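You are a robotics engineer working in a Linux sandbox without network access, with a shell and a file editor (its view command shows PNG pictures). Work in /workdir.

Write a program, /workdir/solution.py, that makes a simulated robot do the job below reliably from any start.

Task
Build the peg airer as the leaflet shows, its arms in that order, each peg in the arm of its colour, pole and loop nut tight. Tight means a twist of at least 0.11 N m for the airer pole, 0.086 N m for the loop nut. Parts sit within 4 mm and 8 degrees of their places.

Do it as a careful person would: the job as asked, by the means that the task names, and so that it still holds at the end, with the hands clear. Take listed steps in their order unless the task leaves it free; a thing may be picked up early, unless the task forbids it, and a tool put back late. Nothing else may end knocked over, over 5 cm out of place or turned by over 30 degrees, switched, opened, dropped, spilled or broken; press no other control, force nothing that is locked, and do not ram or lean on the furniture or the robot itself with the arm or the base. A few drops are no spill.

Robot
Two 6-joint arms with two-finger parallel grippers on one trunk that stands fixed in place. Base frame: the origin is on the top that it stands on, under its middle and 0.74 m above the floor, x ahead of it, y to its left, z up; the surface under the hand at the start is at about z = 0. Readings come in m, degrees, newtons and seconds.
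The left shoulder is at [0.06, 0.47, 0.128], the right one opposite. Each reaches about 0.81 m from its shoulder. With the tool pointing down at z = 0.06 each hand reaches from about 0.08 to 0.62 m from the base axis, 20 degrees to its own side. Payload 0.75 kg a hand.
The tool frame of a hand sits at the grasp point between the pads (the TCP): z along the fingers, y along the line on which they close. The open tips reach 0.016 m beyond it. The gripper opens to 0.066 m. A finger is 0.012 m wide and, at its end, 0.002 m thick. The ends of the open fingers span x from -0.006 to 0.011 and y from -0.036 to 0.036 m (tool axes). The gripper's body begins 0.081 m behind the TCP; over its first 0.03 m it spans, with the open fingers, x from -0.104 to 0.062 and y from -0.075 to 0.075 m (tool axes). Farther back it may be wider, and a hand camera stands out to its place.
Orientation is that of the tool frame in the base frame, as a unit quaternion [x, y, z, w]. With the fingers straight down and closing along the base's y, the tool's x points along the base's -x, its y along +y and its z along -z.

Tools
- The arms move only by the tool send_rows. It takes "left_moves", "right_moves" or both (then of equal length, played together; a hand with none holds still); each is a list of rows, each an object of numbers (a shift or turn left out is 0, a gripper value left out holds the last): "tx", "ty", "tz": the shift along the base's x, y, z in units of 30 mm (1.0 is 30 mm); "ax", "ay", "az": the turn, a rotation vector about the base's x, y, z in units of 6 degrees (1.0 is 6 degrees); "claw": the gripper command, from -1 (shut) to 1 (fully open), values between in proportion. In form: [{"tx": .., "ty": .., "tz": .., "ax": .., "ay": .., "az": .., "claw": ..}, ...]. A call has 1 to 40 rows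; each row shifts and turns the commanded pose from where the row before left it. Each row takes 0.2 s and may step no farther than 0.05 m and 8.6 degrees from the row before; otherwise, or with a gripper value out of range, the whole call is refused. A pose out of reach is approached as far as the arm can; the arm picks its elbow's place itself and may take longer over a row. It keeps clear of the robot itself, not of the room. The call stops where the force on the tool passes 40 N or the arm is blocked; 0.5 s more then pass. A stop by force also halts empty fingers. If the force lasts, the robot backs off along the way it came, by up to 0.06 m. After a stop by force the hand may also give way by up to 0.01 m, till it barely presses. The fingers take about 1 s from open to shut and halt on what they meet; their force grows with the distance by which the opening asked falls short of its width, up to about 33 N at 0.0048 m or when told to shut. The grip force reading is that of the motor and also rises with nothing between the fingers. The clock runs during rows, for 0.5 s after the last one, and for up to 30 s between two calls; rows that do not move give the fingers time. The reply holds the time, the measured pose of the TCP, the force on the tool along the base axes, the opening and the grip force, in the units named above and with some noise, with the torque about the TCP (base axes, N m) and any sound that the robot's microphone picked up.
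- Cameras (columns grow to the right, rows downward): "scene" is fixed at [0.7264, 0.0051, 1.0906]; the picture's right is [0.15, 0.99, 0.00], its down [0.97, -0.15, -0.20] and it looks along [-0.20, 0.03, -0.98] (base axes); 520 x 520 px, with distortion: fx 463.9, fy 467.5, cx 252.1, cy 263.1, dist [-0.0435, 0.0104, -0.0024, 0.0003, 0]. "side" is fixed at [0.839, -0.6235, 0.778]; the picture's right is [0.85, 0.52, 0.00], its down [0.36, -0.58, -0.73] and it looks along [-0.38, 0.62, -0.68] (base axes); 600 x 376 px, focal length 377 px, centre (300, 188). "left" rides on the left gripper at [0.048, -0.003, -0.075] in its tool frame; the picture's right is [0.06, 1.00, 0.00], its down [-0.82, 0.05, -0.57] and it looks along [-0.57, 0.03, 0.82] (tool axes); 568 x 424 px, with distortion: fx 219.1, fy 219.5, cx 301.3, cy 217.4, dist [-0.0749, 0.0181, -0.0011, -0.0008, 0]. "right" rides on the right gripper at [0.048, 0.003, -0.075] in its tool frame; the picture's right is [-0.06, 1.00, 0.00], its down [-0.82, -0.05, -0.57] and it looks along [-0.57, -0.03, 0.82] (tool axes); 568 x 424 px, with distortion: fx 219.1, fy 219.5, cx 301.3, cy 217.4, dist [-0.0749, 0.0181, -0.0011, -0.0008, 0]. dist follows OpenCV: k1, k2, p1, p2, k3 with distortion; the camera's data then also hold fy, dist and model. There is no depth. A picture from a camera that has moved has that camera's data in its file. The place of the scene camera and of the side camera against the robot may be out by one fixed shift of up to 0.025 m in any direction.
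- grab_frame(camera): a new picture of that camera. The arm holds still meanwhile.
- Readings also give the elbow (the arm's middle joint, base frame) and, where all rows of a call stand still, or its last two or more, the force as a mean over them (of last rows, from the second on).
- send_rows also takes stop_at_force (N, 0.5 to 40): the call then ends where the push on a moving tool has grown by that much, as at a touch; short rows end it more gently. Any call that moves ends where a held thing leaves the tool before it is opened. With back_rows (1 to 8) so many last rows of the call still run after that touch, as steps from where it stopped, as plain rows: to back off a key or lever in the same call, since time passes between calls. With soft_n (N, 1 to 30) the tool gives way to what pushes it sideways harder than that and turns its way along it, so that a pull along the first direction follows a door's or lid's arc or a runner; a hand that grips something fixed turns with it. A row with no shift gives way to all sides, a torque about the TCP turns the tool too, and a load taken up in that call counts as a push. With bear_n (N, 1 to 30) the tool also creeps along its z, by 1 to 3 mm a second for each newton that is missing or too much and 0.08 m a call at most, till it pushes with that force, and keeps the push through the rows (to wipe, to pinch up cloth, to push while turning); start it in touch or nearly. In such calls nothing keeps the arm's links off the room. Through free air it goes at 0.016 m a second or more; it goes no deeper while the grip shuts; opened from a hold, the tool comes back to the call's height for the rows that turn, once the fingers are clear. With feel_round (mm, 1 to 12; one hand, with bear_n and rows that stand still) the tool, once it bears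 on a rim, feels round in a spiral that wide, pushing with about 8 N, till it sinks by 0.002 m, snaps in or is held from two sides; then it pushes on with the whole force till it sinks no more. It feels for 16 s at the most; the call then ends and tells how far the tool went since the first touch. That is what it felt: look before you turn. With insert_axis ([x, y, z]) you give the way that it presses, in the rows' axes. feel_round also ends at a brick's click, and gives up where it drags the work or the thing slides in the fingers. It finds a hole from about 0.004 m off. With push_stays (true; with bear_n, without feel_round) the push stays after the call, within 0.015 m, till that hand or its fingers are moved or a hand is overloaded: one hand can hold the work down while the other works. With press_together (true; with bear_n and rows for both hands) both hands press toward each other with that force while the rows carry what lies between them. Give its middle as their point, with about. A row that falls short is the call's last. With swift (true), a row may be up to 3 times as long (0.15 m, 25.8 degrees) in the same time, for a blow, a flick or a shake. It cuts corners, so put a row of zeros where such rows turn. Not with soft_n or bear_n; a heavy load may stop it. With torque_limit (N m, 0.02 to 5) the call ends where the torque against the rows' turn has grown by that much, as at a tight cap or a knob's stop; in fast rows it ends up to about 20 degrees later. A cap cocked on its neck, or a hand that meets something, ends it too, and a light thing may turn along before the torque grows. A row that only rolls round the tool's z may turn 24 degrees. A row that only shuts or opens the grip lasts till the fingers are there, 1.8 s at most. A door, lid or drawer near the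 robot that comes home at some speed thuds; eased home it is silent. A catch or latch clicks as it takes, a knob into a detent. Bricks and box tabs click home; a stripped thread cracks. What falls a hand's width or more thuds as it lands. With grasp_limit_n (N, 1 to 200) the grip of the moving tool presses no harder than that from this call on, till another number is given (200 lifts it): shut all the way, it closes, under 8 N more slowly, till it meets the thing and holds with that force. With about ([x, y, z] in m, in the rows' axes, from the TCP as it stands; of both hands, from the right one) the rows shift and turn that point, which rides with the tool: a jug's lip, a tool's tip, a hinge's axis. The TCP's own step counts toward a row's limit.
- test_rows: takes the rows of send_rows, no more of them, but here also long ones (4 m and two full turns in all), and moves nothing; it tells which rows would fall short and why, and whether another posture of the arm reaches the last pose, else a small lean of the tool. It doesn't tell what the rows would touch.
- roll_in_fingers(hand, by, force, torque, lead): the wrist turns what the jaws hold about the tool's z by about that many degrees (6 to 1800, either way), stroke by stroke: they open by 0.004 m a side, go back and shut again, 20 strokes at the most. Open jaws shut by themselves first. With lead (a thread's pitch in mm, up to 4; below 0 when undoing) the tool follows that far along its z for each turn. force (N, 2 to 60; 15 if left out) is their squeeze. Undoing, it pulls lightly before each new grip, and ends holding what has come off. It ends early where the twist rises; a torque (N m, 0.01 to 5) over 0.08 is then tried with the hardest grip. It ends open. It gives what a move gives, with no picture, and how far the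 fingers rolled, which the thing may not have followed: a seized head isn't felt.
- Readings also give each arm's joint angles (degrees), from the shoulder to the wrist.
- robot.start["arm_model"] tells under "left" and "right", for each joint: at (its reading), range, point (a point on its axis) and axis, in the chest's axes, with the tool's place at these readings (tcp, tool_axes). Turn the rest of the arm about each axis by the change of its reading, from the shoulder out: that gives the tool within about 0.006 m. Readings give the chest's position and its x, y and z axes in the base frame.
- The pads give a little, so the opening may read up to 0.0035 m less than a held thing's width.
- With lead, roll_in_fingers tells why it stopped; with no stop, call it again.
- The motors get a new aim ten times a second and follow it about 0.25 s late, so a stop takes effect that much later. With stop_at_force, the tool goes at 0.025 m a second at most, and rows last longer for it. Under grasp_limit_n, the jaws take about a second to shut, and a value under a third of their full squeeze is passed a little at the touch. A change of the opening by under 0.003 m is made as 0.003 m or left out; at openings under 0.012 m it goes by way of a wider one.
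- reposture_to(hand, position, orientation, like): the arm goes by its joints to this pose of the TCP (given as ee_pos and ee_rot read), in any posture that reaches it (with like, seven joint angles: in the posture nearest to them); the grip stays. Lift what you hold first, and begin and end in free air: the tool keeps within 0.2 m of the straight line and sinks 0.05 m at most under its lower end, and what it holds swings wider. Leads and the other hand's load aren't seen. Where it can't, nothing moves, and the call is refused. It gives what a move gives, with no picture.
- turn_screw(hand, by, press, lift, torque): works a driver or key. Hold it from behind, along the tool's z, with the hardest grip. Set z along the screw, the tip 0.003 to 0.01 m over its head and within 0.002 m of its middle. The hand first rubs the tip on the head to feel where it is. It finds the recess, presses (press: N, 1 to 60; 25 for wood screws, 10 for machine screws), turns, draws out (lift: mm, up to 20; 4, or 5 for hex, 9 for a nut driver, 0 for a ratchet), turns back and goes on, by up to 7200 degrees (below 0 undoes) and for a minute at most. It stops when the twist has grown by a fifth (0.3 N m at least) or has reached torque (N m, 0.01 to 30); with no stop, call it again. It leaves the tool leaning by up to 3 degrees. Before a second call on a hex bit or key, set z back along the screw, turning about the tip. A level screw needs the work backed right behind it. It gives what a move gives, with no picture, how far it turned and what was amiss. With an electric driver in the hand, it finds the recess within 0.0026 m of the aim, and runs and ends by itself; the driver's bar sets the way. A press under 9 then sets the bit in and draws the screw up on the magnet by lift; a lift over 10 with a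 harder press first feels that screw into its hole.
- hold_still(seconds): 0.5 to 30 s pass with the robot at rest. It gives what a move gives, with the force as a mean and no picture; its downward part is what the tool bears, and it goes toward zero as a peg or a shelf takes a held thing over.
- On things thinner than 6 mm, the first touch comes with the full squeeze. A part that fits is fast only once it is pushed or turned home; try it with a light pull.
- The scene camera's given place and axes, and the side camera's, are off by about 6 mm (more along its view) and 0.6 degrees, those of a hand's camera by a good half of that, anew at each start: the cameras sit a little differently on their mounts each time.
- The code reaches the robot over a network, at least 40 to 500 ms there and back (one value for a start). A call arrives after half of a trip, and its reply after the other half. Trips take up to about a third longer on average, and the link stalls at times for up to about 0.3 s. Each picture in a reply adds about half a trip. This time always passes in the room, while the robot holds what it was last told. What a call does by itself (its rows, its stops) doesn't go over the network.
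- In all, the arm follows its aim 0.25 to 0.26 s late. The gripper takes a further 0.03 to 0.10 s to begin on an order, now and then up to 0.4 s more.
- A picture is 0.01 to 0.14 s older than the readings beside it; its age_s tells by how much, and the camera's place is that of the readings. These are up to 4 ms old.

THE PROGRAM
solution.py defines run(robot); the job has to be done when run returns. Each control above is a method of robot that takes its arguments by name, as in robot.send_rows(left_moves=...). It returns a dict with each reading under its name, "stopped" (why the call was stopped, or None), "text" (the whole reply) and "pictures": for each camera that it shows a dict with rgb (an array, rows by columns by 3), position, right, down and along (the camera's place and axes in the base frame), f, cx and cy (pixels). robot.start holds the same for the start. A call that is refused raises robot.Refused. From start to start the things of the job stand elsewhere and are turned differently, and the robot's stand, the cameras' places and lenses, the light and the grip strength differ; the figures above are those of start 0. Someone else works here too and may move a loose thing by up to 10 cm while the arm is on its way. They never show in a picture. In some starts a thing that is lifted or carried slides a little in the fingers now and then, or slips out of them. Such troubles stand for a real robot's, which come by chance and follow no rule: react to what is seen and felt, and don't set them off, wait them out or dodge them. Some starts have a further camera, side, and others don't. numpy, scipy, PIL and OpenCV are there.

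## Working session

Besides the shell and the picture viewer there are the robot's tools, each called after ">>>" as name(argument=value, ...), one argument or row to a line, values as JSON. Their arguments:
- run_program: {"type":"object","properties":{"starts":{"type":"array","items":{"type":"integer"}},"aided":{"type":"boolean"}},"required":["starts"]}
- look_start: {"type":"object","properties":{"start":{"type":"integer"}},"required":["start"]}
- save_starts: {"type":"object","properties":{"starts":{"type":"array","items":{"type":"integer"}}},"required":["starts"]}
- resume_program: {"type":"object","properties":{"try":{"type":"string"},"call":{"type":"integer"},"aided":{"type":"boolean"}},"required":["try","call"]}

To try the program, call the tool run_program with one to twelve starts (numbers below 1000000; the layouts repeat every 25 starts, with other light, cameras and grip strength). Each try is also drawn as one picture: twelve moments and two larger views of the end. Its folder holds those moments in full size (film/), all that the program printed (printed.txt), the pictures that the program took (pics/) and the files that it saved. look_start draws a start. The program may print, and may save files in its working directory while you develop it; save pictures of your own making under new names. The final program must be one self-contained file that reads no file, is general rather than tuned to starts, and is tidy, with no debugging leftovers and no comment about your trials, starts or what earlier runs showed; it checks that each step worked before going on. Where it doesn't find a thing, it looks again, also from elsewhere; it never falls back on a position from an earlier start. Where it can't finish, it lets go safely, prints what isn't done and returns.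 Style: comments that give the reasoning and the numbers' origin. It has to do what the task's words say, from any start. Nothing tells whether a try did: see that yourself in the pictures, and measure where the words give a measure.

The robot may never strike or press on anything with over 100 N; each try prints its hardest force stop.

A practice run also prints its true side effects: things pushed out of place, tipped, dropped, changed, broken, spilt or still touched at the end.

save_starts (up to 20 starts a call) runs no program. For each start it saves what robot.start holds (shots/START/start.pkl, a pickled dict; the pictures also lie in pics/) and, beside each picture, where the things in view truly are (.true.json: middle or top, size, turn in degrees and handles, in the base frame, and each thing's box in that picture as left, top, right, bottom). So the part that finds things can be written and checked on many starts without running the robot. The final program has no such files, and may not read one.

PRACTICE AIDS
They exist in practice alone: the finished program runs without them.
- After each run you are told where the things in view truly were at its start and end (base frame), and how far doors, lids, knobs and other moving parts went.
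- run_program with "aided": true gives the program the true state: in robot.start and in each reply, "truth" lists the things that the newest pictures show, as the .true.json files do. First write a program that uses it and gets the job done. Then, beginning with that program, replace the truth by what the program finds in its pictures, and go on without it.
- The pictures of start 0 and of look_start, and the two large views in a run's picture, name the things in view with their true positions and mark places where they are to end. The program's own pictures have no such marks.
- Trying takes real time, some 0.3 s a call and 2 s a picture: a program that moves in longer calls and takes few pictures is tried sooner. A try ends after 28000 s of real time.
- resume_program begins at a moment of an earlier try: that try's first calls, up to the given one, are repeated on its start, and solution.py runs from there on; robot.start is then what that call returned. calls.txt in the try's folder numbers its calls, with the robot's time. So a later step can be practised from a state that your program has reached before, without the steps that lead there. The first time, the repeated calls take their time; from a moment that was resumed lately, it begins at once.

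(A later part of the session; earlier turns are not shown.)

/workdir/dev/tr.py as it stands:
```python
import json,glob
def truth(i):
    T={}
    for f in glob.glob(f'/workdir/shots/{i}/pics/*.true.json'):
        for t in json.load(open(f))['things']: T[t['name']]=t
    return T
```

```bash
cd /workdir && cat src/b_view.py src/c_calib.py src/d_shapes.py
```

```text
# ---------------------------------------------------------------- pictures

# Corners of one finger in mm: the tool's x, the distance from the pad's face, the tool's z.
BLADE = np.array([(8, 0.5, 16.5), (8, 3, 16.5), (-1, 0.5, 16), (-1, 3, 16), (20, 7, -37), (20, 22, -37),
                  (-28, 7, -54), (-28, 22, -54), (-25, 8, -70), (20, 8, -70)]) * MM
KNUCKLE = np.array([(x, y, z) for x, z in ((12, -33), (20, -37), (23, -44), (22, -70), (0, -70)) for y in (8, 33)]) * MM


def fingers(corners, width):
    return [(corners + Y * width / 2) * [1, side, 1] for side in (1, -1)]


class View:
    def __init__(self, arm, picture):
        self.arm, self.rgb, self.width = arm, np.ascontiguousarray(picture['rgb']), arm.width
        self.focal = np.array([picture['f'], picture.get('fy', picture['f'])])
        self.centre = np.array([picture['cx'], picture['cy']])
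        self.lens = np.array(picture.get('dist', np.zeros(5)), float)
        u, _, v = np.linalg.svd(np.c_[picture['right'], picture['down'], picture['along']])
        given = frame(picture['position'], u @ v)
        before = arm.nominal(arm.q)
        if arm.mount is None:
            arm.mount = inv(before) @ given
        crept = untwist(inv(before) @ given @ inv(arm.mount))
        self.q = arm.q + arm.joint_step(before[:3, :3] @ crept[:3], before[:3, :3] @ crept[3:])
        self.place()
        dark = self.rgb[(self.clear == 0) & (self.rgb.max(2) < 110) & (self.rgb.max(2) > 20)].mean(0)
        self.gain = np.float32((dark.mean() * np.array([1.04, 1, 0.98]) / dark) ** 0.85)
        self.smooth = cv2.GaussianBlur(self.rgb, (0, 0), 0.6)

    def colours(self, uv):
        return sample(self.smooth, uv) * self.gain

    def shows(self, uv):
        return sample(self.clear, uv) > 0

    def place(self):
        self.T = self.arm.camera(self.q)
        hidden = np.zeros(self.rgb.shape[:2], np.uint8)
        for corners in fingers(BLADE, self.width) + fingers(KNUCKLE, self.width):
            C = apply(inv(self.T) @ self.arm.tool(self.q), corners)
            C = C[cv2.convexHull(np.float32(C[:, :2] / C[:, 2:]), returnPoints=False).ravel()]
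            outline = np.linspace(C, np.roll(C, -1, 0), 8, axis=1).reshape(-1, 3)
            cv2.fillPoly(hidden, [np.int32(self.pixels(outline))], 1)
        hidden[0] = hidden[-8:] = hidden[:, 0] = hidden[:, -1] = 1
        self.clear = 1 - cv2.dilate(hidden, np.ones((7, 7)))

    def pixels(self, C):
        x, y = np.moveaxis(C[..., :2] / np.maximum(C[..., 2:], MM), -1, 0)
        k1, k2, p1, p2, k3 = self.lens
        r = np.minimum(x * x + y * y, 5)
        g = 1 + r * (k1 + r * (k2 + r * k3)) + np.clip(2 * (p1 * y + p2 * x), -0.1, 0.1)
        return np.stack([x * g + p2 * r, y * g + p1 * r], -1) * self.focal + self.centre

    def project(self, P):
        return self.pixels(apply(inv(self.T), P))

    def rays(self, uv):
        K = np.array([[self.focal[0], 0, self.centre[0]], [0, self.focal[1], self.centre[1]], [0, 0, 1]])
        flat = cv2.undistortPointsIter(np.reshape(uv, (-1, 1, 2)).astype(float), K, self.lens, None, None, (1, 20, 0))
        return unit(np.c_[flat[:, 0], np.ones(len(flat))])


def sample(image, uv):
    shape = uv.shape[:-1] + image.shape[2:]
    if not uv.size:
        return np.zeros(shape)
    return cv2.remap(image, np.float32(np.clip(uv, -9, 9999)).reshape(len(uv), -1, 2), None, cv2.INTER_LINEAR).reshape(shape)


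COLOURS = ('red', 'yellow', 'green', 'blue', 'pink')
# hue, how strictly it is held to, and the saturations between which a pixel comes to count
HUES = {'red': (0, 4, 0.04, 0.16), 'yellow': (87, 1.2, 0.045, 0.12), 'green': (140, 1.5, 0.02, 0.09),
        'blue': (237, 1.5, 0.085, 0.15), 'pink': (-38, 0.7, 0.002, 0.03), 'slate': (228, 1.2, 0.018, 0.055)}


def likeness(colour, rgb, graded=False):
    r, g, b = np.moveaxis(rgb + 6, -1, 0)
    u, v = (r - g) / (r + g + b), (g - b) / (r + g + b)
    if colour == 'white':
        return np.maximum(1 + 1.5 * np.log(np.minimum(r, b) / 255) - 4 * np.hypot(u, v), -1)
    if colour == 'grey':
        like = 1.4 - np.hypot(u + 0.012, v + 0.02) / 0.06
        return like if graded else np.clip(like, 0, 1)
    hue, strict, none, full = HUES[colour]
    c, s = float(np.cos(hue * DEG)), float(np.sin(hue * DEG))
    tint = c * u + s * v - strict * abs(c * v - s * u)
    if graded:
        return np.maximum(tint, 0) / full * (r + g + b) / 500
    like = np.clip((tint - none) / (full - none), 0, 1)
    deeper = {'pink': 'red', 'slate': 'blue'}.get(colour)
    return like * (1 - likeness(deeper, rgb)) if deeper else like


# ---------------------------------------------------------------- self-calibration

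CAL_SPREAD = np.r_[np.full(3, 5 * MM), np.array([0.5, 0.5, 1, 1, 1, 3, 2, 3]) * DEG, np.full(3, 4 * MM), np.full(3, 0.35 * DEG)]


def bare_wood(view):
    r, g, b = np.moveaxis(np.log(cv2.blur(view.rgb, (3, 3)) * view.gain + 1), 2, 0)
    return cv2.erode(np.uint8((abs(g - b - 0.22) < 0.13) & (abs(r - g - 0.11) < 0.14)) & view.clear, np.ones((9, 9)))


def matched_rays(views):
    sift, found = cv2.SIFT_create(1200, contrastThreshold=0.012), []
    for view in views:
        points, marks = sift.detectAndCompute(cv2.cvtColor(view.rgb, cv2.COLOR_RGB2GRAY), view.clear)
        uv = np.array([p.pt for p in points]) - 0.25
        found.append((view.rays(uv), np.sqrt(marks / marks.sum(1, keepdims=True)), sample(bare_wood(view), uv) > 0))
    which, rays, wooden = [], [], []
    for i, j in itertools.combinations(range(len(views)), 2):
        gap = 1 - found[i][1] @ found[j][1].T
        best, nearest = gap.argmin(1), np.partition(gap, 1, axis=1)
        sure = (nearest[:, 0] < 0.6 * nearest[:, 1]) & (gap.argmin(0)[best] == np.arange(len(best)))
        which += [(i, j)] * sure.sum()
        rays.append(np.stack([found[i][0][sure], found[j][0][best[sure]]], 1))
        wooden.append(found[i][2][sure] & found[j][2][best[sure]])
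    return np.array(which), np.concatenate(rays), np.concatenate(wooden)


def calibrate(arms, views, M=None):
    which, rays, wooden = M or matched_rays(views)
    spread = np.tile(CAL_SPREAD, 2)

    def meet(x):
        cal = dict(zip(arms, (x * spread).reshape(2, -1)))
        T = np.array([view.arm.camera(view.q, cal[view.arm]) for view in views])
        a, b = np.einsum('nkij,nkj->kni', T[which, :3, :3], rays)
        start, end = T[which.T, :3, 3]
        base = end - start
        skew = np.sum(base * np.cross(a, b), 1) / np.hypot(norm(np.cross(base, a)), norm(np.cross(base, b)))
        on_top = start + a * (start[:, 2] / np.maximum(-a[:, 2], 0.1))[:, None]
        off_top = np.sum(unit(on_top - end) * unit(np.cross(b, np.cross(base, b))), 1) / np.sqrt(2)
        across = np.cross(a, b)
        depth = np.sum(np.cross(base, b) * across, 1) / np.maximum(np.sum(across ** 2, 1), 1e-9)
        return np.r_[skew, off_top] * views[0].focal[0], start + a * depth[:, None], depth, norm(across)

    x = np.zeros(len(spread))
    for scale in (12, 8, 6, 4, 3, 2, 1.5, 1, 1, 1, 0.7, 0.7, 0.7, 0.5, 0.5, 0.5, 0.5, 0.5):
        miss, points, depth, parallax = meet(x)
        n = len(points)
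        weight = (depth > 0.1) / (1 + (miss[:n] / scale / 2) ** 2) ** 2
        flat = np.zeros(n)
        if scale <= 1:
            good = (weight > 0.5) & (parallax > 0.15) & (abs(points[:, 2]) < 0.03) & wooden
            normal, offset = main_plane(points[good], 0)
            flat = weight * good / (1 + ((points @ normal - offset) / (3 * MM)) ** 2) ** 2
        weight = np.r_[weight, flat]
        J = np.array([meet(x + step)[0] - miss for step in np.eye(len(x)) * 1e-3]).T / 1e-3
        x -= np.linalg.solve(J.T @ (J * weight[:, None]) + np.eye(len(x)) * (2*scale) ** 2, J.T @ (weight * miss) + x * (2*scale) ** 2)
    for arm, cal in zip(arms, (x * spread).reshape(2, -1)):
        arm.cal = cal
    for view in views:
        view.place()
    note('matches', n, (weight[:n] > 0.5).sum(), (flat > 0.3).sum(), np.median(abs(miss[:n])))
    return points[(weight[:n] > 0.5) & (parallax > 0.15)]


def main_plane(P, slope):
    """The plane (upward normal, offset) that most of the points lie in, of about that slope in degrees."""
    three = P[np.random.default_rng(0).integers(len(P), size=(400, 3))]
    normals = unit(np.cross(three[:, 1] - three[:, 0], three[:, 2] - three[:, 0]))
    near = abs(P @ normals.T - np.sum(normals * three[:, 0], 1)) < 2.5 * MM
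    P = P[near[:, np.argmax(near.sum(0) * (abs(np.arccos(abs(normals[:, 2])) / DEG - slope) < 5))]]
    normal = np.linalg.eigh(np.cov(P.T))[1][:, 0]
    normal *= np.sign(normal[2])
    return normal, normal @ P.mean(0)


# ---------------------------------------------------------------- shapes

def joined(pieces):
    """Pieces of outline as four arrays: points, tangents and the normals of the two faces that meet there."""
    return [np.concatenate(column) for column in zip(*[np.broadcast_arrays(*piece) for piece in pieces])]


def spaced(length, pitch=5 * MM):
    """Fractions along an edge, as a column, that keep off its corners."""
    n = int(np.clip(length / pitch, 3, 24))
    return np.arange(1, n + 1)[:, None] / (n + 1)


def circle(n):
    a = (np.arange(n) + 0.5) * 2 * np.pi / n
    return np.c_[np.cos(a), np.sin(a), np.zeros(n)]


class Round:
    """An upright cylinder, tube or cone; sizes in mm."""

    def __init__(self, radius, low, high, top=None, bore=0, x=0):
        self.radius, self.low, self.high, self.bore, self.middle = radius * MM, low * MM, high * MM, bore * MM, X * x * MM
        self.slope = 0 if top is None else (top - radius) / (high - low)

    def radius_at(self, z):
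        return self.radius + self.slope * (z - self.low)

    def distance(self, P):
        out, z = norm(P[..., :2] - self.middle[:2]), P[..., 2]
        d = np.maximum((out - self.radius_at(z)) / np.hypot(1, self.slope), np.maximum(self.low - z, z - self.high))
        return np.maximum(d, self.bore - out) if self.bore else d

    def edges(self, eye):
        U = circle(int(20 + 800 * self.radius))
        pieces = []
        for z, face in ((self.low, -Z), (self.high, Z)):
            pieces.append((self.middle + U * self.radius_at(z) + Z * z, np.cross(Z, U), unit(U - self.slope * Z), face))
            if self.bore:
                pieces.append((self.middle + U * self.bore + Z * z, np.cross(Z, U), -U, face))
        z = self.low + (self.high - self.low) * spaced(self.high - self.low)
        graze = np.arccos(np.clip(self.radius_at(eye[2]) / norm((eye - self.middle)[:2]), -1, 1)) / DEG
        for side in (1, -1):
            u = rz(bearing(eye - self.middle) + side * graze) @ X
            P = self.middle + u * self.radius_at(z) + Z * z
            normal, bend = unit(u - self.slope * Z), 0.02 * unit(eye - P)
            pieces.append((P, unit(Z + self.slope * u), normal + bend, normal - bend))
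        return joined(pieces)


class Metal(Round):
    """A round of bare metal, which has no colour to go by."""


class Block:
    def __init__(self, low, high, axes=np.eye(3)):
        self.middle, self.half, self.axes = np.add(high, low) * MM / 2, np.subtract(high, low) * MM / 2, axes

    def distance(self, P):
        return (abs(P @ self.axes - self.middle) - self.half).max(-1)

    def edges(self, eye):
        pieces = [(self.middle + self.half * (a * (2 * spaced(2 * a @ self.half) - 1) + i * b + j * c), a, i * b, j * c)
                  for a, b, c in ((X, Y, Z), (Y, Z, X), (Z, X, Y)) for i in (1, -1) for j in (1, -1)]
        return [column @ self.axes.T for column in joined(pieces)]


class Pocket(Block):
    def edges(self, eye):
        P, along, a, b = super().edges(eye)
        mouth = (a + b)[:, 2] > 0
        inward = Z - (a + b)[mouth]
        return P[mouth] - Z * MM, along[mouth], Z + 0.01 * inward, 0.01 * inward - Z


class Loop:
    def __init__(self, radius, wire, height):
        self.radius, self.wire, self.height = radius * MM, wire * MM, height * MM

    def distance(self, P):
        return np.hypot(np.hypot(P[..., 0], P[..., 2] - self.height) - self.radius, P[..., 1]) - self.wire

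    def edges(self, eye):
        U = circle(32)[:, [0, 2, 1]]
        core, along = U * self.radius + Z * self.height, np.cross(Y, U)
        sight = unit(eye - core)
        return joined([(core + self.wire * n, along, n + 0.1 * sight, n - 0.1 * sight)
                       for n in (unit(np.cross(along, sight)), unit(np.cross(sight, along)))])


def rim(x, y):
    return [Block((-a, b - 4, 0), (a, b, 7), rz(turn)) for a, b, turn in ((x, y, 0), (y, x, 90), (x, y, 180), (y, x, 270))]


SHAPES = {
    'foot': ([Round(68, 0, 10.7)], [Round(68, 10.7, 21, top=16), Round(4, 21, 32)]),
    'pole': ([Round(11, 0, 90.5), Metal(6, 90, 139), Metal(3.8, 139, 151.5)], []),
    'hub': ([Round(36, 0, 24)] + [Pocket((15.35, -5, -1), (29.3, 5, 25), rz(72 * k)) for k in range(5)],
            [Round(11.3, 24, 37)]),
    'arm': ([Block((-6.5, -6, 18), (115, 6, 32)), Block((-6.5, -4.5, 0), (6.5, 4.5, 18)),
             Round(14.6, 18, 32, bore=10.2, x=127.5)], []),
    'disc': ([Round(26.3, 0, 12)], []),
    'nut': ([Round(13, 0, 14), Loop(14.6, 3.6, 31)], []),
    'peg': ([Round(13, 64.5, 75), Round(9.5, 50, 64.5), Round(4.3, 0, 50, top=7)], []),
    'parts tray': ([Block((-135, -120, 0), (135, 120, 4)), Block((-120, -110, 68), (-85, 110, 74))] + rim(135, 120),
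                   [Block((-120, y, 0), (-85, y + 6, 70)) for y in (-110, 104)]),
    'arm tray': ([Block((-135, -120, 0), (135, 120, 4))] + rim(135, 120),
                 [Block((-122, y, 0), (100, y + 8, 24)) for y in (-44, 36)]),
    'canopy': ([Round(165, 134, 160), Round(157, 83, 134, bore=143), Round(68, 0, 20), Round(20, 20, 210)], []),
    'berth': ([Round(25, 0, 88)], []),
    'leaflet': ([Block((-210, 0, -8), (210, 303, 0))], []),
}


class Body:
    def __init__(self, kind, colour, T=None):
        self.kind, self.colour, self.T, self.strayed = kind, colour, T, False
        self.drawn, unseen = SHAPES[kind]
        self.solids = [solid for solid in self.drawn + unseen if not isinstance(solid, Pocket)]
        self.points = np.concatenate([solid.edges(X + Z)[0][::2] for solid in self.solids])

    def __str__(self):
        return f'{self.colour} {self.kind}'

    def distance(self, P):
        P = apply(inv(self.T), P)
        return np.min([solid.distance(P) for solid in self.solids], 0)

    def outline(self, view, others=()):
        """The points of the outline that the view can show, and the way out of the body at each."""
        eye, R = view.T[:3, 3], self.T[:3, :3]
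        edges = [solid.edges(apply(inv(self.T), eye)) for solid in self.drawn]
        mouth, metal = [np.concatenate([np.full(len(e[0]), isinstance(s, sort)) for s, e in zip(self.drawn, edges)])
                        for sort in (Pocket, Metal)]
        P, along, a, b = [column @ R.T for column in joined(edges)]
        P += self.T[:3, 3]
        sight = unit(eye - P)
        out = unit(np.cross(along, sight))
        out *= np.sign(np.sum(out * (a + b), 1))[:, None]
        keep = (np.sum(a * sight, 1) * np.sum(b * sight, 1) < 0) & view.shows(view.project(P))
        keep &= ~metal | (norm(eye - P) < 0.09)
        P, along, out, sight, mouth, metal = [column[keep] for column in (P, along, out, sight, mouth, metal)]
        beside = (P + 0.3 * MM * np.where(mouth[:, None], R[:, 2], out))[:, None]
        ray = sight[:, None] * (np.r_[0:4, 4:40:3, 40:160:6] * MM)[:, None]
        keep = (self.distance(beside + ray).min(1) > 0) & (mouth | (self.distance(beside - ray).min(1) > 0))
        near = [other for other in others if other is not self and norm(other.T[:3, 3] - self.T[:3, 3]) < 0.25]
        for other in near:
            keep &= other.distance(beside + ray[:, 4:]).min(1) > 0
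        alike = np.array([other.colour == self.colour for other in near])
        if alike.any():
            shaded = np.array([np.sum(np.cumsum(other.distance(beside - 1.4 * ray) < 0, 1) > 0, 1) for other in near])
            keep &= mouth | (shaded.max(0) == 0) | ~alike[shaded.argmax(0)]
        return P[keep], along[keep], out[keep], metal[keep]


def edge_search(view, uv, normal, colour, metal, reach):
    steps = np.arange(-reach - 2, reach + 2.1, 0.5)
    line = uv[:, None] + normal[:, None] * steps[:, None]
    profile = np.mean([view.colours(line + k * normal[:, None, ::-1] * [-1, 1]) for k in (-1, 0, 1)], 0)
    change = norm(profile[:, 2:] - profile[:, :-2])[:, 2:-2]
    like = likeness(colour, profile, graded=True)
    before, here, after, steps = change[:, :-2], change[:, 1:-1], change[:, 2:], steps[4:-4]
    fading = np.where(metal[:, None], 0.5, np.clip(like[:, :-8] - like[:, 8:], 0, 1))
    worth = (here >= before) * (here > after) * here / (here + 10) * fading
    pick = np.arange(len(uv)), (worth * np.exp(-0.5 * (steps / reach) ** 2)).argmax(1)
    bulge = np.maximum(2 * here - before - after, 1e-6)
    return steps[pick[1]] + 0.25 * np.clip((after - before) / bulge, -1, 1)[pick], worth[pick]


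def fit(bodies, views, spread, others=(), pivot=None, reaches=(8, 5, 3, 2)):
    starts = [body.T for body in bodies]
    pivot = frame(starts[0][:3, 3]) if pivot is None else pivot
    spread = np.array(spread) * np.repeat([MM, DEG], 3)
    x = np.zeros(6)
    for reach in reaches:
        rows, misses, worths = [np.zeros((0, 6))], [[]], [[]]
        for body, view in itertools.product(bodies, views):
            P, along, out, metal = body.outline(view, others)
            if len(P) < 5:
                continue
            uv = view.project(P)
            slope = (view.project(P[:, None] + np.eye(3) * 1e-4) - uv[:, None]) / 1e-4
            normal = unit(np.einsum('ni,nij->nj', along, slope))[:, ::-1] * [-1, 1]
            pull = np.einsum('nij,nj->ni', slope, normal)
            side = np.sign(np.sum(pull * out, 1))[:, None]
            miss, worth = edge_search(view, uv, normal * side, body.colour, metal, reach)
            rows.append(side * np.c_[pull @ pivot[:3, :3], np.cross(P - pivot[:3, 3], pull) @ pivot[:3, :3]] * spread)
            misses.append(miss)
            worths.append(worth)
        J, miss, worth = np.concatenate(rows), np.concatenate(misses), np.concatenate(worths)
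        step = np.zeros(6)
        for _ in range(5):
            weight = worth / (1 + ((miss - J @ step) / (reach / 4)) ** 2)
            step = np.linalg.solve(J.T @ (J * weight[:, None]) + 2 * np.eye(6), J.T @ (weight * miss) - 2 * x)
        x += step
        for body, start in zip(bodies, starts):
            body.T = pivot @ twist(x * spread) @ inv(pivot) @ start
    ST['n'] = len(miss)
    return np.sum((abs(miss - J @ step) < 1.2) & (worth > 0.08)) / (len(miss) + 5), len(miss) + 5
```

```bash
cd /workdir && cat src/e_find.py; cat dev/mk.sh; cat dev/dry.py; cat dev/replay.py; cat dev/pics.py; ls dev runs
```

```text
# ---------------------------------------------------------------- finding things

CELL = 3 * MM
# How each thing can rest: its pose, the turns about the vertical worth trying, and how far it may tilt (degrees).
RESTS = {
    'foot': [(frame(), [0], 0)],
    'pole': [(frame(Z * 4 * MM), [0], 0.3), (frame(Z * 14 * MM, ry(90)), range(0, 360, 8), 3)],
    'hub': [(frame(Z * 4 * MM), range(0, 72, 9), 0.3)],
    'disc': [(frame(Z * 4 * MM), [0], 0.3)],
    'nut': [(frame(Z * 4 * MM), range(0, 180, 20), 0.3), (frame(Z * 18 * MM, rx(105)), range(0, 360, 15), 8)],
    'arm': [(frame(Z * 6 * MM), range(0, 360, 6), 0.5), (frame(Z * MM, ry(7.5)), range(0, 360, 6), 3)],
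    'peg': [(frame(), [0], 0.5), (frame(Z * 8 * MM, ry(85)), range(0, 360, 15), 8)],
    'parts tray': [(frame(), range(-90, 90, 5), 0), (frame(), range(90, 270, 5), 0)],
    'arm tray': [(frame(), range(-90, 90, 5), 0)],
}


def layers(body, views, others, ground):
    """A function of height: how much of the body's colour the views agree on, over each ground cell."""
    images = []
    for view in views:
        clear = np.float32(view.clear)
        for other in others:
            if other is not body and (other.colour == body.colour or other.kind == 'leaflet'):
                C = apply(inv(view.T), other.outline(view)[0])
                C = C[C[:, 2] > 0.03]
                if len(C) > 2:
                    cv2.fillConvexPoly(clear, cv2.convexHull(np.int32(view.pixels(C))), 0)
        images.append(np.dstack([likeness(body.colour, view.smooth * view.gain) * clear, clear]))

    @functools.cache
    def layer(height):
        total = np.full(ground.shape[:2] + (2,), [0, 0.15])
        for view, image in zip(views, images):
            C = apply(inv(view.T), ground + Z * height)
            total += sample(image, view.pixels(C)) * ((C[..., 2] > 0.03) / (1 + (norm(C) / 0.4) ** 6))[..., None]
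        return np.float32(total[..., 0] / total[..., 1])
    return layer


def slices(body, pose):
    """Level slices through a resting body as matched filters: positive in it, negative in a band round it."""
    extent = apply(pose, np.concatenate([solid.edges(X + Z)[0] for solid in body.drawn]))
    n = int(norm(extent[:, :2]).max() / CELL) + 5
    heights = np.arange(2 * MM, extent[:, 2].max(), 7 * MM)
    z, x, y = np.meshgrid(heights, *[np.arange(-n, n + 1) * CELL] * 2, indexing='ij')
    P = apply(inv(pose), np.stack([x, y, z], -1))
    inside = np.zeros(z.shape, np.float32)
    for solid in body.drawn:
        inside[solid.distance(P) < 0] = not isinstance(solid, Pocket)
    grown = lambda cells: np.array([cv2.dilate(level, cv2.getStructuringElement(cv2.MORPH_ELLIPSE, (7, 7))) for level in cells])
    band = grown(inside) * (1 - np.maximum.accumulate(inside))
    inside *= grown(band)
    return [(h, level) for h, level in zip(heights, inside / inside.sum() - 0.8 * band / band.sum()) if level.any()], n


def find(body, views, others, low, high):
    """Looks for the body between two corners of the table and gives it the best pose; returns its support."""
    x, y = np.meshgrid(np.arange(low[0], high[0], CELL), np.arange(low[1], high[1], CELL), indexing='ij')
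    ground = np.dstack([x, y, 0 * x])
    layer = layers(body, views, others, ground)
    guesses = []
    for pose, turns, tilt in RESTS[body.kind]:
        filters, n = slices(body, pose)
        scores = np.array([sum(cv2.filter2D(layer(h), -1, cv2.warpAffine(level, cv2.getRotationMatrix2D((n, n), turn, 1), level.shape),
                                            borderType=cv2.BORDER_REPLICATE) for h, level in filters) for turn in turns])
        for _ in range(3):
            k, i, j = np.unravel_index(scores.argmax(), scores.shape)
            guesses.append((scores[k, i, j], frame(ground[i, j], rz(turns[k])) @ pose, tilt))
            scores[:, norm(ground - ground[i, j]) < 0.02] = -1
    top = max(guess[0] for guess in guesses)
    best = 0, body.T
    for score, body.T, tilt in guesses:
        if score > max(0.6 * top, 0.05):
            near = sorted((view for view in views if len(body.outline(view, others)[0]) > 12),
                          key=lambda view: norm(view.T[:3, 3] - body.T[:3, 3]))[:7]
            support, _ = fit([body], near, (8, 8, 3 if tilt else 0, tilt, tilt, 8), others)
            if support > (0.3 if score > 0.4 else 0.5):
                best = max(best, (support + 0.5 * score / top, body.T), key=lambda b: b[0])
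            DBG.append((round(float(score), 2), round(float(support), 2)))
    body.T = best[1]
    return best[0] > 0


def read_leaflet(points, views):
    """The leaflet as a body, and the arms' colours in its figure from above, anticlockwise."""
    normal, offset = main_plane(points[(abs(points - [0.2, 0, 0.16]) < [0.2, 0.35, 0.13]).all(1)], 60)
    across = unit(np.cross(Z, normal))
    sheet = frame(X * offset / normal[0], np.c_[across, np.cross(normal, across), normal])
    x, y = np.meshgrid(np.arange(-350, 351), np.arange(110))
    pages, sharpness = [], []
    for view in views:
        C = apply(inv(view.T) @ sheet, np.dstack([x, y, 0 * x]) * MM)
        uv = view.pixels(C)
        seen = view.shows(uv) & (C[..., 2] > 0)
        page = np.float32(np.log(view.colours(uv) + 5))
        pages.append(page - cv2.blur(cv2.dilate(cv2.blur(page, (5, 5)), np.ones((41, 41))), (21, 21)))
        sharpness.append(seen * (view.T[:3, 3] @ normal - offset) / norm(C) ** 2)
    page = np.median(np.take_along_axis(np.array(pages), np.argsort(sharpness, 0)[-3:, ..., None], 0), 0)
    x, y = np.meshgrid(*[np.arange(-39, 40)] * 2)
    out, turn = np.hypot(x, y), np.arctan2(y, x) / DEG + 90
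    spokes = (abs(wrap(turn, 72)) * DEG * out < 3) & (abs(out - 29) < 9)
    match = cv2.matchTemplate(np.float32(-page.mean(2)), np.float32(spokes * 0.6 + (out < 16)), cv2.TM_CCOEFF_NORMED)
    _, score, _, (i, j) = cv2.minMaxLoc(match)
    inks = [page[j:j + 79, i:i + 79][spokes & (abs(wrap(turn - 72 * k)) < 36)].mean(0) for k in range(5)]
    hues = np.array([bearing([r - g, g - b]) for r, g, b in inks])
    order = min(itertools.permutations(COLOURS), key=lambda order: norm(wrap(hues - [HUES[c][0] for c in order])))
    note('leaflet', score, j, hues, order)
    if score < 0.6:
        return None, None
    return Body('leaflet', 'paper', sheet @ frame(X * (i + 39 - 350 - 133) * MM)), order
#!/bin/sh
cd /workdir; cat src/*.py dev/hooks.py > solution.py; [ -n "$1" ] && echo "LIMIT=$1" >> solution.py; python3 -c "import solution"
exec(open('/workdir/dev/off.py').read())
import traceback
spy=peek=lambda *a:None
def steer(self,aims,rest=0,most=0): self.aim=aims[-1]; self.q=self.aim.copy(); self.reply['left_moment']=[0,0,.3*(J.turned[J.nut]>2200 if J.nut in J.built else J.turned[J.pole]>1100)]
PLAY=PLAY*0
Arm.steer=steer
def jaws(self,w):
    self.width=min(w,OPEN)
    if w==0:
        d,w=min((norm((t.T@g.pose)[:3,3]-apply(self.tool(),PAD)),g.width) for t in J.scene.things for g in GRIPS.get(t.kind,()))
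        if d<.01: self.width=w
    return self.width
Arm.jaws=jaws
def seat(self,point,place,rim,floor,*a,**k):
    self.line(shifted(self.tool(),np.r_[place[:2],floor]-apply(self.tool(),point))); return True
Arm.seat=seat
fit=lambda *a,**k:(1,50)
Job.in_sight=lambda s,b,v:True
ST['n']=0; Job.see_airer=lambda s,v:s.stand_airer(s.foot.T)
class V_: pass
def look(self,arm):
    if not arm.load: arm.jaws(OPEN)
    v=V_(); v.q=arm.q; return v
Job.look=look; Job.inspect=lambda s,a:s.stand_airer(s.foot.T); Job.search=lambda s,b:0
def job(run):
    global J,note
    out=[]; note=lambda *a:out.append(' '.join(str(np.round(x,2)) if isinstance(x,(np.ndarray,float)) else str(x) for x in a)) if a[0].strip() not in ('settle','refit','grip','stroke','mount','drag','height','proud','bear') else 0
    class R: start=pickle.load(open(f'runs/{run}/log.pkl','rb'))[0]
    J=Job(R); t0=time.time()
    for a,c in zip(J.arms,pickle.load(open(f'cache/{run}.pkl','rb'))[0]): a.cal=c; a.sag=np.zeros(6); a.q=a.aim=PARK.copy()
    def survey():
        W=pickle.load(open(f'cache/{run}.world','rb')); J.leaflet=Body(*W[0]); J.places.update({p:frame(R=rz(72*k))@frame([o,0,h]) for P,o,h in ((J.bars,POCKET,.116),(J.pegs,POCKET+RING,.0835)) for k,p in enumerate(P)})
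        J.scene.things=[J.leaflet,J.foot,J.disc,J.hub,J.pole,J.nut,*J.trays,*J.bars,*J.pegs]
        for b in J.scene.things: b.T=[w[2] for w in W if w[:2]==(b.kind,b.colour)][0]
    J.survey=survey
    try: J.build(); J.finish(); res='OK'
    except Exception as e: res='FAIL '+(str(e) if isinstance(e,Trouble) else traceback.format_exc()[-260:])
    open(f'cache/{run}.dry','w').write('\n'.join(out))
    short=[o for o in dict.fromkeys(out) if o.startswith(('TROUBLE','press'))]
    return f'{run[9:]} t{time.time()-t0:.0f} {res} via {sum("via" in o for o in out)} {short}'
runs=[r for r in survey_runs() if len(sys.argv)<2 or r[9:] in sys.argv[1:]]
print('\n'.join(pmap(job,runs)))
exec(open('/workdir/dev/off.py').read())
from pics import picfiles
def trace(run):
    "per call: dict(n,name,q,aim,T(nominal),rows,reply)"
    f,R=pickle.load(open(f'runs/{run}/rec.pkl','rb'))[:2]
    A={n:Arm(None,n,f) for n in ('left','right')}; C={n:a.nominal(a.q) for n,a in A.items()}; out=[None]
    for n,k,r in R:
        name=k.get('hand') or k.get('camera') or ('left' if 'left_moves' in k else 'right'); a=A[name]; rows=k.get(name+'_moves',[])
        if n=='reposture_to': C[name]=frame(k['position'],Rotation.from_quat(k['orientation']).as_matrix())
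        for w in rows:
            g=lambda *s:np.array([w.get(x,0) for x in s]); C[name]=frame(C[name][:3,3]+g('tx','ty','tz')*.03,Rotation.from_rotvec(g('ax','ay','az')*6*DEG).as_matrix()@C[name][:3,:3])
        if n!='grab_frame': a.read(r)
        out.append(dict(n=n,name=name,q=a.q,aim=a.joints(C[name],.6058),T=a.nominal(a.q),rows=rows,r=r,w=a.width))
    return out
def show(O,i,j):
    for k in range(i,j+1):
        o=O[k]
        if o['n']=='grab_frame': print(k,'pic'); continue
        print(k,f"{o['r']['clock']:.1f}",len(o['rows']),((o['T']-O[j]['T'])[:3,3]/MM).round(1),'dq',(o['q']-O[j]['q']).round(2)[:5],'aim-q',None if o['aim'] is None else (o['aim']-o['q']).round(2)[:5],round(o['w']/MM,1))
    print('q',O[j]['q'].round())
def views_of(run):
    "all views of a recorded run (index = picture number), with truth in the robot's calibrated frame"
    f,R=pickle.load(open(f'runs/{run}/rec.pkl','rb'))[:2]; F=picfiles(run); rd=lambda f:cv2.imread(f)[:,:,::-1]
    A={n:Arm(None,n,f) for n in ('left','right')}
    for n in A: View(A[n],dict(f['pictures'][n],rgb=rd(f'runs/{run}/pics/000_{n}.png')))
    V=[None]
    for c,(n,k,r) in enumerate(R):
        name=k.get('hand') or k.get('camera') or ('left' if 'left_moves' in k else 'right')
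        if n=='grab_frame':
            v=View(A[name],dict(r['pictures'][name],rgb=rd(F[len(V)]))); v.truth={t['name']:t for t in r.get('truth',())}; v.call=c+1; v.k=len(V); V.append(v)
        else: A[name].read(r)
    cf=f'cache/{run}.pkl'
    if not os.path.exists(cf):
        P=calibrate(list(A.values()),V[1:25]); pickle.dump(([a.cal for a in A.values()],P),open(cf,'wb'))
    for a,c in zip(A.values(),pickle.load(open(cf,'rb'))[0]): a.cal=c
    for v in V[1:]: v.place()
    return V
MID={'arm':(.068,0,.016),'peg':(0,0,.038),'foot':(0,0,.016),'hub':(0,0,.0185),'disc':(0,0,.006),'nut':(0,0,.025),'pole':(0,0,.076)}
def true_body(t,G):
    k=t['name'].split()[-1]; c={'foot':'slate','disc':'slate','hub':'white','nut':'white','pole':'white'}.get(k,t['name'].split()[0])
    if k in MID: return Body(k,c,G@frame(t['centre'],rz(t['yaw']-18*(k=='hub')))@frame(-np.array(MID[k])))
def truth_frame(run,V):
    cf=f'cache/{run}.G'
    if not os.path.exists(cf):
        T={}; [T.update(v.truth) for v in V[1:25]]; P=[];Q=[]
        for n in ('airer foot','airer hub','red airer arm','blue airer arm','loop nut'):
            b=true_body(T[n],np.eye(4)); c=b.T[:2,3]; find(b,V[1:25],[],c-.04,c+.04); P.append(T[n]['centre']); Q.append(apply(b.T,MID[b.kind]))
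        pickle.dump(rigid(np.array(P),np.array(Q)),open(cf,'wb'))
    return pickle.load(open(cf,'rb'))
def full_runs(): return sorted(d[5:-8] for d in glob.glob('runs/0[3-9]*/rec.pkl'))
def matches(v,b,others=(),k=3,size=400,centre=None):
    im=cv2.resize(v.rgb[:,:,::-1],None,fx=k,fy=k,interpolation=cv2.INTER_CUBIC)
    P,along,out,*rest=b.outline(v,others); uv=v.project(P); t=unit(v.project(P+along*1e-4)-uv); n=t[:,::-1]*[-1,1]; n*=np.sign(np.sum(n*(v.project(P+out*1e-4)-uv),1))[:,None]
    miss,worth=edge_search(v,uv,n,b.colour,*rest,2)
    for p,m,w in zip(uv,miss,worth): cv2.circle(im,tuple(np.round(((p+.5)*k-.5)*16).astype(int).tolist()),22,(0,0,0) if w<=.08 else (0,255,0) if abs(m)<1.2 else (255,0,255),-1,cv2.LINE_AA,4)
    return cv2.getRectSubPix(im,(size,size),tuple((((uv.min(0)+uv.max(0))/2+.5)*k).tolist()))
def history(run,*names):
    f,R=pickle.load(open(f'runs/{run}/rec.pkl','rb'))[:2]; p=0; last={}
    for c,(n,k,r) in enumerate(R):
        if n!='grab_frame': continue
        p+=1
        for t in r.get('truth',()):
            if any(x in t['name'] for x in names):
                s=np.r_[t['centre'],t['tilt']/2000]; o=last.get(t['name'])
                if o is None or abs(s-o[0]).max()>.0025: print('p',None if o is None else o[1],p,'c',c+1,t['name'],t['centre'],t['yaw'],t['tilt'])
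                last[t['name']]=s,p
import sys,glob; sys.path.insert(0,'/workdir/dev')
from mont import *
def picfiles(run):
    F=[f for f in glob.glob(f'/workdir/runs/{run}/pics/*.png') if not f.split('/')[-1].startswith('000_')]
    return [None]+sorted(F,key=lambda f:int(f.split('/')[-1].split('_')[0]))
if __name__=='__main__':
    # run crop(x0,y0,x1,y1 or -) scale cols pics...
    run,crop,sc,cols,*ks=sys.argv[1:]; F=picfiles(run)
    c=[0,0,999,999] if crop=='-' else list(map(int,crop.split(',')))
    mont([cv2.resize(cv2.imread(F[int(k)])[c[1]:c[3],c[0]:c[2]],None,fx=float(sc),fy=float(sc),interpolation=cv2.INTER_CUBIC if float(sc)>1 else cv2.INTER_AREA) for k in ks],int(cols),'/workdir/v/a.png',1,ks)
dev:
aid.py
ba.py
ba2.py
base0.py
dry.py
ed.py
em.py
em2.py
ev_close.py
ev_find.py
ev_fit.py
ev_spot.py
exp_peg.py
hooks.py
mk.sh
mont.py
off.py
pics.py
plot.py
poses.pkl
replay.py
setup.py
survey_opt.py
tr.py
vis0.py
wall.py
x.sh
yaws.py

runs:
003_start0
004_start0
005_start0
006_start0
006_start25
006_start50
007_start0
007_start1
008_start0
008_start1
009_start0
010_start0
011_start0
012_start0
013_start0
014_start0
015_start0
016_start0
017_start0
018_start0
019_start0
020_start0
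021_start0
022_start0
023_start0
024_start0
025_start0
026_start0
027_start0
027_start102
027_start103
027_start25
028_start106
028_start107
028_start108
028_start109
028_start110
028_start111
028_start113
028_start114
028_start117
028_start121
028_start123
028_start124
029_start101
029_start104
029_start105
029_start112
029_start115
029_start116
029_start118
029_start119
029_start120
029_start122
030_start0
030_start117
030_start118
031_start104
031_start107
031_start110
031_start118
032_start128
032_start131
032_start133
032_start145
033_start128
033_start133
033_start144
033_start145
034_start126
034_start128
034_start133
034_start145
035_start126
035_start128
035_start133
035_start145
036_start101
036_start102
036_start103
036_start104
036_start105
036_start106
036_start107
037_start127
037_start134
037_start138
037_start169
```

```bash
cd /workdir && cat dev/hooks.py dev/off.py dev/ed.py dev/mont.py; cat cache/028_start121.dry | cut -c1-220 | head -40; cat cache/029_start105.dry | cut -c1-200 | head -40
```

```text
import pickle, traceback, time
np.set_printoptions(precision=4, suppress=True, linewidth=400)
DBG=[]; LOG=[]; REC=[]; ST={'clock':0,'truth':{},'G':np.eye(4),'pic':0}
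def note(*a):
    s=' '.join(' '.join(str(np.round(x,1 if isinstance(x,np.ndarray) and abs(x).max()>1 else 2) if isinstance(x,(np.ndarray,float)) else x).split()) for x in a)
    LOG.append(f"{ST['clock']:.0f} c{len(REC)} p{ST['pic']} {s}")
MID={'arm':(.068,0,.016),'peg':(0,0,.038),'foot':(0,0,.016),'hub':(0,0,.0185),'disc':(0,0,.006),'nut':(0,0,.025),'pole':(0,0,.076),'parts tray':(0,0,.037),'arm tray':(0,0,.012)}
def true_of(b): return next((t for n,t in ST['truth'].items() if n.endswith(b.kind) and (b.colour not in COLOURS or b.colour in n)),None)
def spy(tag,b):
    if tag=='survey':
        B=[t for t in b.scene.things if t.kind in MID and 'tray' not in t.kind and true_of(t)]
        if B:
            P=np.array([apply(t.T,MID[t.kind]) for t in B])[:,:2]; Q=np.array([true_of(t)['centre'] for t in B])[:,:2]
            ok=norm(P-Q-np.median(P-Q,0))<.02; note('survey wrong',[(str(t),(t.T[:3,3]/MM).round().tolist(),round(t.T[2,2],2),true_of(t)['centre']) for t,o in zip(B,ok) if not o]); P,Q=P[ok],Q[ok]
            p,q=P.mean(0),Q.mean(0); R=rz(np.angle(np.sum(((Q-q)@[1,1j])*np.conj((P-p)@[1,1j])))/DEG); ST['G']=frame(np.r_[q,0]-R@np.r_[p,0],R)
        return
    t=true_of(b)
    if t and t['pic']==ST['pic']: LOG[-1]+=f" | err {((apply(ST['G']@b.T,MID[b.kind])-t['centre'])/MM).round(1).tolist()} tilt {np.arccos(min(b.T[2,2],1))/DEG:.0f}/{t['tilt']}"
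def peek(J,pair):
    if 'truth' in J.robot.start:
        out=[]
        for n,p in zip(('right','left'),pair):
            J.robot.grab_frame(camera=n)
            out+=[(t['centre'][2],t['tilt']) if t and t['pic']==ST['pic'] else None for t in (true_of(p),true_of(J.bars[J.pegs.index(p)]))]
        note('    true',*out,true_of(J.foot)['tilt'])
IMG=[]; SNAP=[]
def jpg(rgb): return cv2.imencode('.jpg',np.ascontiguousarray(rgb[:,:,::-1]),[cv2.IMWRITE_JPEG_QUALITY,96,cv2.IMWRITE_JPEG_SAMPLING_FACTOR,cv2.IMWRITE_JPEG_SAMPLING_FACTOR_444])[1]
plain_look=Job.look
def look(J,arm):
    import sys
    v=plain_look(J,arm); f=sys._getframe(1)
    SNAP.append(dict(by=(f.f_code.co_name,f.f_back.f_code.co_name),things=[(t.kind,t.colour,t.T) for t in J.scene.things],built=[str(b) for b in J.built],loose=[str(b) for b in J.loose],load=arm.load and str(arm.load),gripped=arm.gripped,cal=[a.cal for a in J.arms],G=ST['G']))
    return v
Job.look=look
class Recorder:
    def __init__(s,robot): s.r=robot; s.start=robot.start; s.Refused=robot.Refused; s.first=s.strip(robot.start)
    def strip(s,r): return {**r,'pictures':{c:{k:v for k,v in p.items() if k!='rgb'} for c,p in r.get('pictures',{}).items()}}
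    def __getattr__(s,n):
        def f(**k):
            t0=time.time(); r=getattr(s.r,n)(**k); r['wall']=(t0,time.time(),time.process_time()); REC.append((n,k,s.strip(r))); ST['clock']=r.get('clock',ST['clock'])
            if n=='grab_frame':
                ST['pic']+=1; IMG.append(jpg(r['pictures'][k['camera']]['rgb']))
                for t in r.get('truth',()): ST['truth'][t['name']]=dict(t,pic=ST['pic'])
            for key in r:
                if 'sound' in key or 'heard' in key: note('SOUND',r[key])
            if ST['clock']>LIMIT: raise RuntimeError('time limit')
            return r
        return f
LIMIT=2400
plain_run=run
def run(robot):
    rec=Recorder(robot)
    try: plain_run(rec)
    except Exception: note(traceback.format_exc()); print(traceback.format_exc()[-300:])
    open('log.txt','w').write('\n'.join(LOG)+'\n'); pickle.dump((rec.first,REC),open('rec.pkl','wb'))
    IMG[:0]=[jpg(robot.start['pictures'][n]['rgb']) for n in ('left','right')]; pickle.dump(SNAP,open('snap.pkl','wb'))
    for i in range(0,len(IMG),120): pickle.dump(IMG[i:i+120],open(f'img{i//120}.pkl','wb'))
    print([l.split(' ',3)[3] for l in LOG if 'TROUBLE' in l][:4])
import os; os.environ['OMP_NUM_THREADS']=os.environ['OPENBLAS_NUM_THREADS']='1'
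import sys,glob,time,json,itertools; sys.path.insert(0,'/workdir/dev'); os.chdir('/workdir')
for _f in sorted(glob.glob('src/*.py'))+['dev/aid.py']: exec(compile(open(_f).read(),_f,'exec'))
from mont import mont
import tr
SC=np.r_[[MM]*3,[DEG]*8,[MM]*3,[DEG]*3]
def survey_runs(): return sorted([d[5:-8] for d in glob.glob('runs/02[7-9]_*/log.pkl')],key=lambda d:int(d.split('start')[1]))
def load(run):
    S,L=pickle.load(open(f'runs/{run}/log.pkl','rb')); A={n:Arm(None,n,S) for n in ('left','right')}; V=[]; T={t['name']:t for t in S['truth']}
    rd=lambda f:cv2.imread(f)[:,:,::-1]
    for n in A: View(A[n],dict(S['pictures'][n],rgb=rd(f'runs/{run}/pics/000_{n}.png')))
    F=[f for f in sorted(glob.glob(f'runs/{run}/pics/*.png')) if '000_' not in f.split('/')[-1]]
    for f,(n,r,g) in zip(F,L):
        A[n].read(r); v=View(A[n],dict(g['pictures'][n],rgb=rd(f))); v.truth={t['name']:t for t in g['truth']}; T.update(v.truth); V.append(v)
    return list(A.values()),V,T
def cached(run,redo=False):
    A,V,T=load(run); f=f'cache/{run}.pkl'
    if redo or not os.path.exists(f):
        P=calibrate(A,V); pickle.dump(([a.cal for a in A],P),open(f,'wb'))
    C,P=pickle.load(open(f,'rb'))
    for a,c in zip(A,C): a.cal=c
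    for v in V: v.place()
    return A,V,T,P
def pmap(f,X):
    import multiprocessing as mp; cv2.setNumThreads(0)
    with mp.get_context('fork').Pool(2) as p: return p.map(f,X,1)
def bodies_from(T):
    B={}
    for n,t in T.items():
        F=frame(t['centre'][:2]+[t['foot_top_z'][0]],rz(t['yaw'])); k=n.split()[-1]; c=n.split()[0]
        if t['tilt']>5 or k=='leaflet': continue
        if k=='tray': k=n[6:]; c='grey'; F=F@frame(R=rz(-90*(k=='parts tray')))
        if k=='arm': F=F@frame([-.068,0,0])
        if k=='hub': F=F@frame(R=rz(-18))
        B[n]=Body(k,{'foot':'slate','disc':'slate','hub':'white','nut':'white','pole':'white'}.get(k,c),F)
    return B
def rigid(P,Q):
    "2D rigid transform taking P to Q"
    p,q=P[:,:2].mean(0),Q[:,:2].mean(0); a=np.angle(np.sum(((Q[:,:2]-q)@[1,1j])*np.conj((P[:,:2]-p)@[1,1j]))); R=rz(a/DEG)
    return frame(np.r_[q,0]-R@np.r_[p,0],R)
def overlay(v,B,others=(),k=2,box=None):
    im=cv2.resize(v.rgb[:,:,::-1],None,fx=k,fy=k,interpolation=cv2.INTER_CUBIC)
    for b in B:
        for p in v.project(b.outline(v,others)[0]): cv2.circle(im,tuple(np.round(((p+.5)*k-.5)*16).astype(int).tolist()),14,(0,0,0),-1,cv2.LINE_AA,4)
    if box is not None: im=cv2.getRectSubPix(im,(box[1],box[1]),tuple(((v.project(box[0])+.5)*k).tolist()))
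    return im
def sub(f,a,b,n=1):
    f='/workdir/'+f; s=open(f).read(); assert s.count(a)>=1,(f,a); open(f,'w').write(s.replace(a,b) if n==0 else s.replace(a,b,n))
def cut(f,a,b,new):
    f='/workdir/'+f; s=open(f).read(); i=s.index(a); j=s.index(b,i) if b else len(s); open(f,'w').write(s[:i]+new+s[j:])
A,B,C,D,E,F,G=['src/'+n+'.py' for n in ('a_core','b_view','c_calib','d_shapes','e_find','f_plan','g_job')]
import sys, cv2, numpy as np
def mont(ims, cols, out=None, scale=1.0, labels=None):
    h=max(i.shape[0] for i in ims); w=max(i.shape[1] for i in ims)
    rows=(len(ims)+cols-1)//cols
    M=np.zeros((rows*h,cols*w,3),np.uint8)
    for k,i in enumerate(ims):
        if i.ndim==2: i=cv2.cvtColor(i,cv2.COLOR_GRAY2BGR)
        M[(k//cols)*h:(k//cols)*h+i.shape[0],(k%cols)*w:(k%cols)*w+i.shape[1]]=i
        if labels: cv2.putText(M,str(labels[k]),((k%cols)*w+3,(k//cols)*h+16),0,0.55,(0,0,255),2)
    if scale!=1: M=cv2.resize(M,None,fx=scale,fy=scale,interpolation=cv2.INTER_AREA if scale<1 else cv2.INTER_CUBIC)
    if out: cv2.imwrite(out,M)
    return M
if __name__=='__main__':
    out=sys.argv[1]; cols=int(sys.argv[2]); sc=float(sys.argv[3])
    mont([cv2.imread(f) for f in sys.argv[4:]],cols,out,sc,[f.split('/')[-1][:-4] for f in sys.argv[4:]])
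spot [378.  47.   0.]
near yellow peg 91.61 True
  via yellow peg [372.02 363.11   9.5 ] 1.0 9.12 8 0.03 0 False
near green peg 80.36 True
  via green peg [232.68 358.87   8.  ] 0.09 8.63 -40 0.03 0 False
  route [-42.6   38.17  55.27 -32.26 116.18 -48.41] [ -91.55   -5.16  145.98   35.96   73.45 -145.67] [36.74 -0.05 40.   40.   40.   40.   40.   40.   40.   40.   40.   40.   40.   40.   40.   40.   40.   40.   40.  ] [4
TROUBLE the left arm has no clear way
near green peg 174.46 True
  via green peg [232.68 358.87   8.  ] 0.09 10.41 48 0.03 0 False
TROUBLE the left arm cannot follow a line
TROUBLE there is no safe place for the green peg
TROUBLE there is no safe place for the green peg
TROUBLE there is no safe place for the green peg
TROUBLE there is no safe place for the green peg
spot [408.  71.   0.]
near yellow peg 166.61 False
near blue peg 127.18 True
  via blue peg [451.57 400.26   9.5 ] 1.0 7.71 8 0.03 0 False
near red peg 95.31 True
  via red peg [445.74 314.45   9.5 ] 1.0 7.96 8 0.03 0 False
  plan left 2.72 24 114
  direct white pole 0.91 0 (0.008, False) 0 False
direction [4.5  4.55 1.74 0.65 0.47 0.58 0.63 0.86 1.08 1.52 2.26 6.81]
  direct white hub 3.65 10 (0.008, False) 0 False
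  direct red arm 4.43 -26 (0.008, False) 0 False
turn hub 72.0 0.76 52
  direct yellow arm 4.88 -26 (0.008, False) 0 False
turn hub 72.0 0.75 52
  direct green arm 4.58 -26 (0.008, False) 0 False
turn hub 72.0 0.73 52
  direct blue arm 4.39 -26 (0.008, False) 0 False
turn hub 72.0 0.72 52
  direct pink arm 4.46 -26 (0.008, False) 0 False
  direct slate disc 6.53 15 (0.008, False) 0 False
  direct white nut 7.21 10 (0.008, False) 0 False
  direct red peg 5.87 48 (0.008, False) 1 False
TROUBLE the left arm cannot follow a line
  direct yellow peg 2.84 24 (0.008, False) 1 False
  direct green peg 2.6 8 (0.008, False) 0 False
  direct blue peg 4.52 16 (0.008, False) 1 False
  direct pink peg 3.15 40 (0.008, False) 0 False
press blue peg red peg [2.25 2.04 2.22 7.22] [25, 45]
press pink peg yellow peg [ inf 1.18  inf 1.21] [25, 25]
press pink peg green peg [7.22 2.22  inf 1.18] [25, 25]
press blue peg red peg [2.25 2.04 2.22 7.22] [25, 45]
press pink peg yellow peg [ inf 1.18  inf 1.21] [25, 25]
press pink peg green peg [7.22 2.22  inf 1.18] [25, 25]
press blue peg red peg [2.25 2.04 2.22 7.22] [25, 45]
press pink peg yellow peg [ inf 1.18  inf 1.21] [25, 25]
press pink peg green peg [7.22 2.22  inf 1.18] [25, 25]
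```

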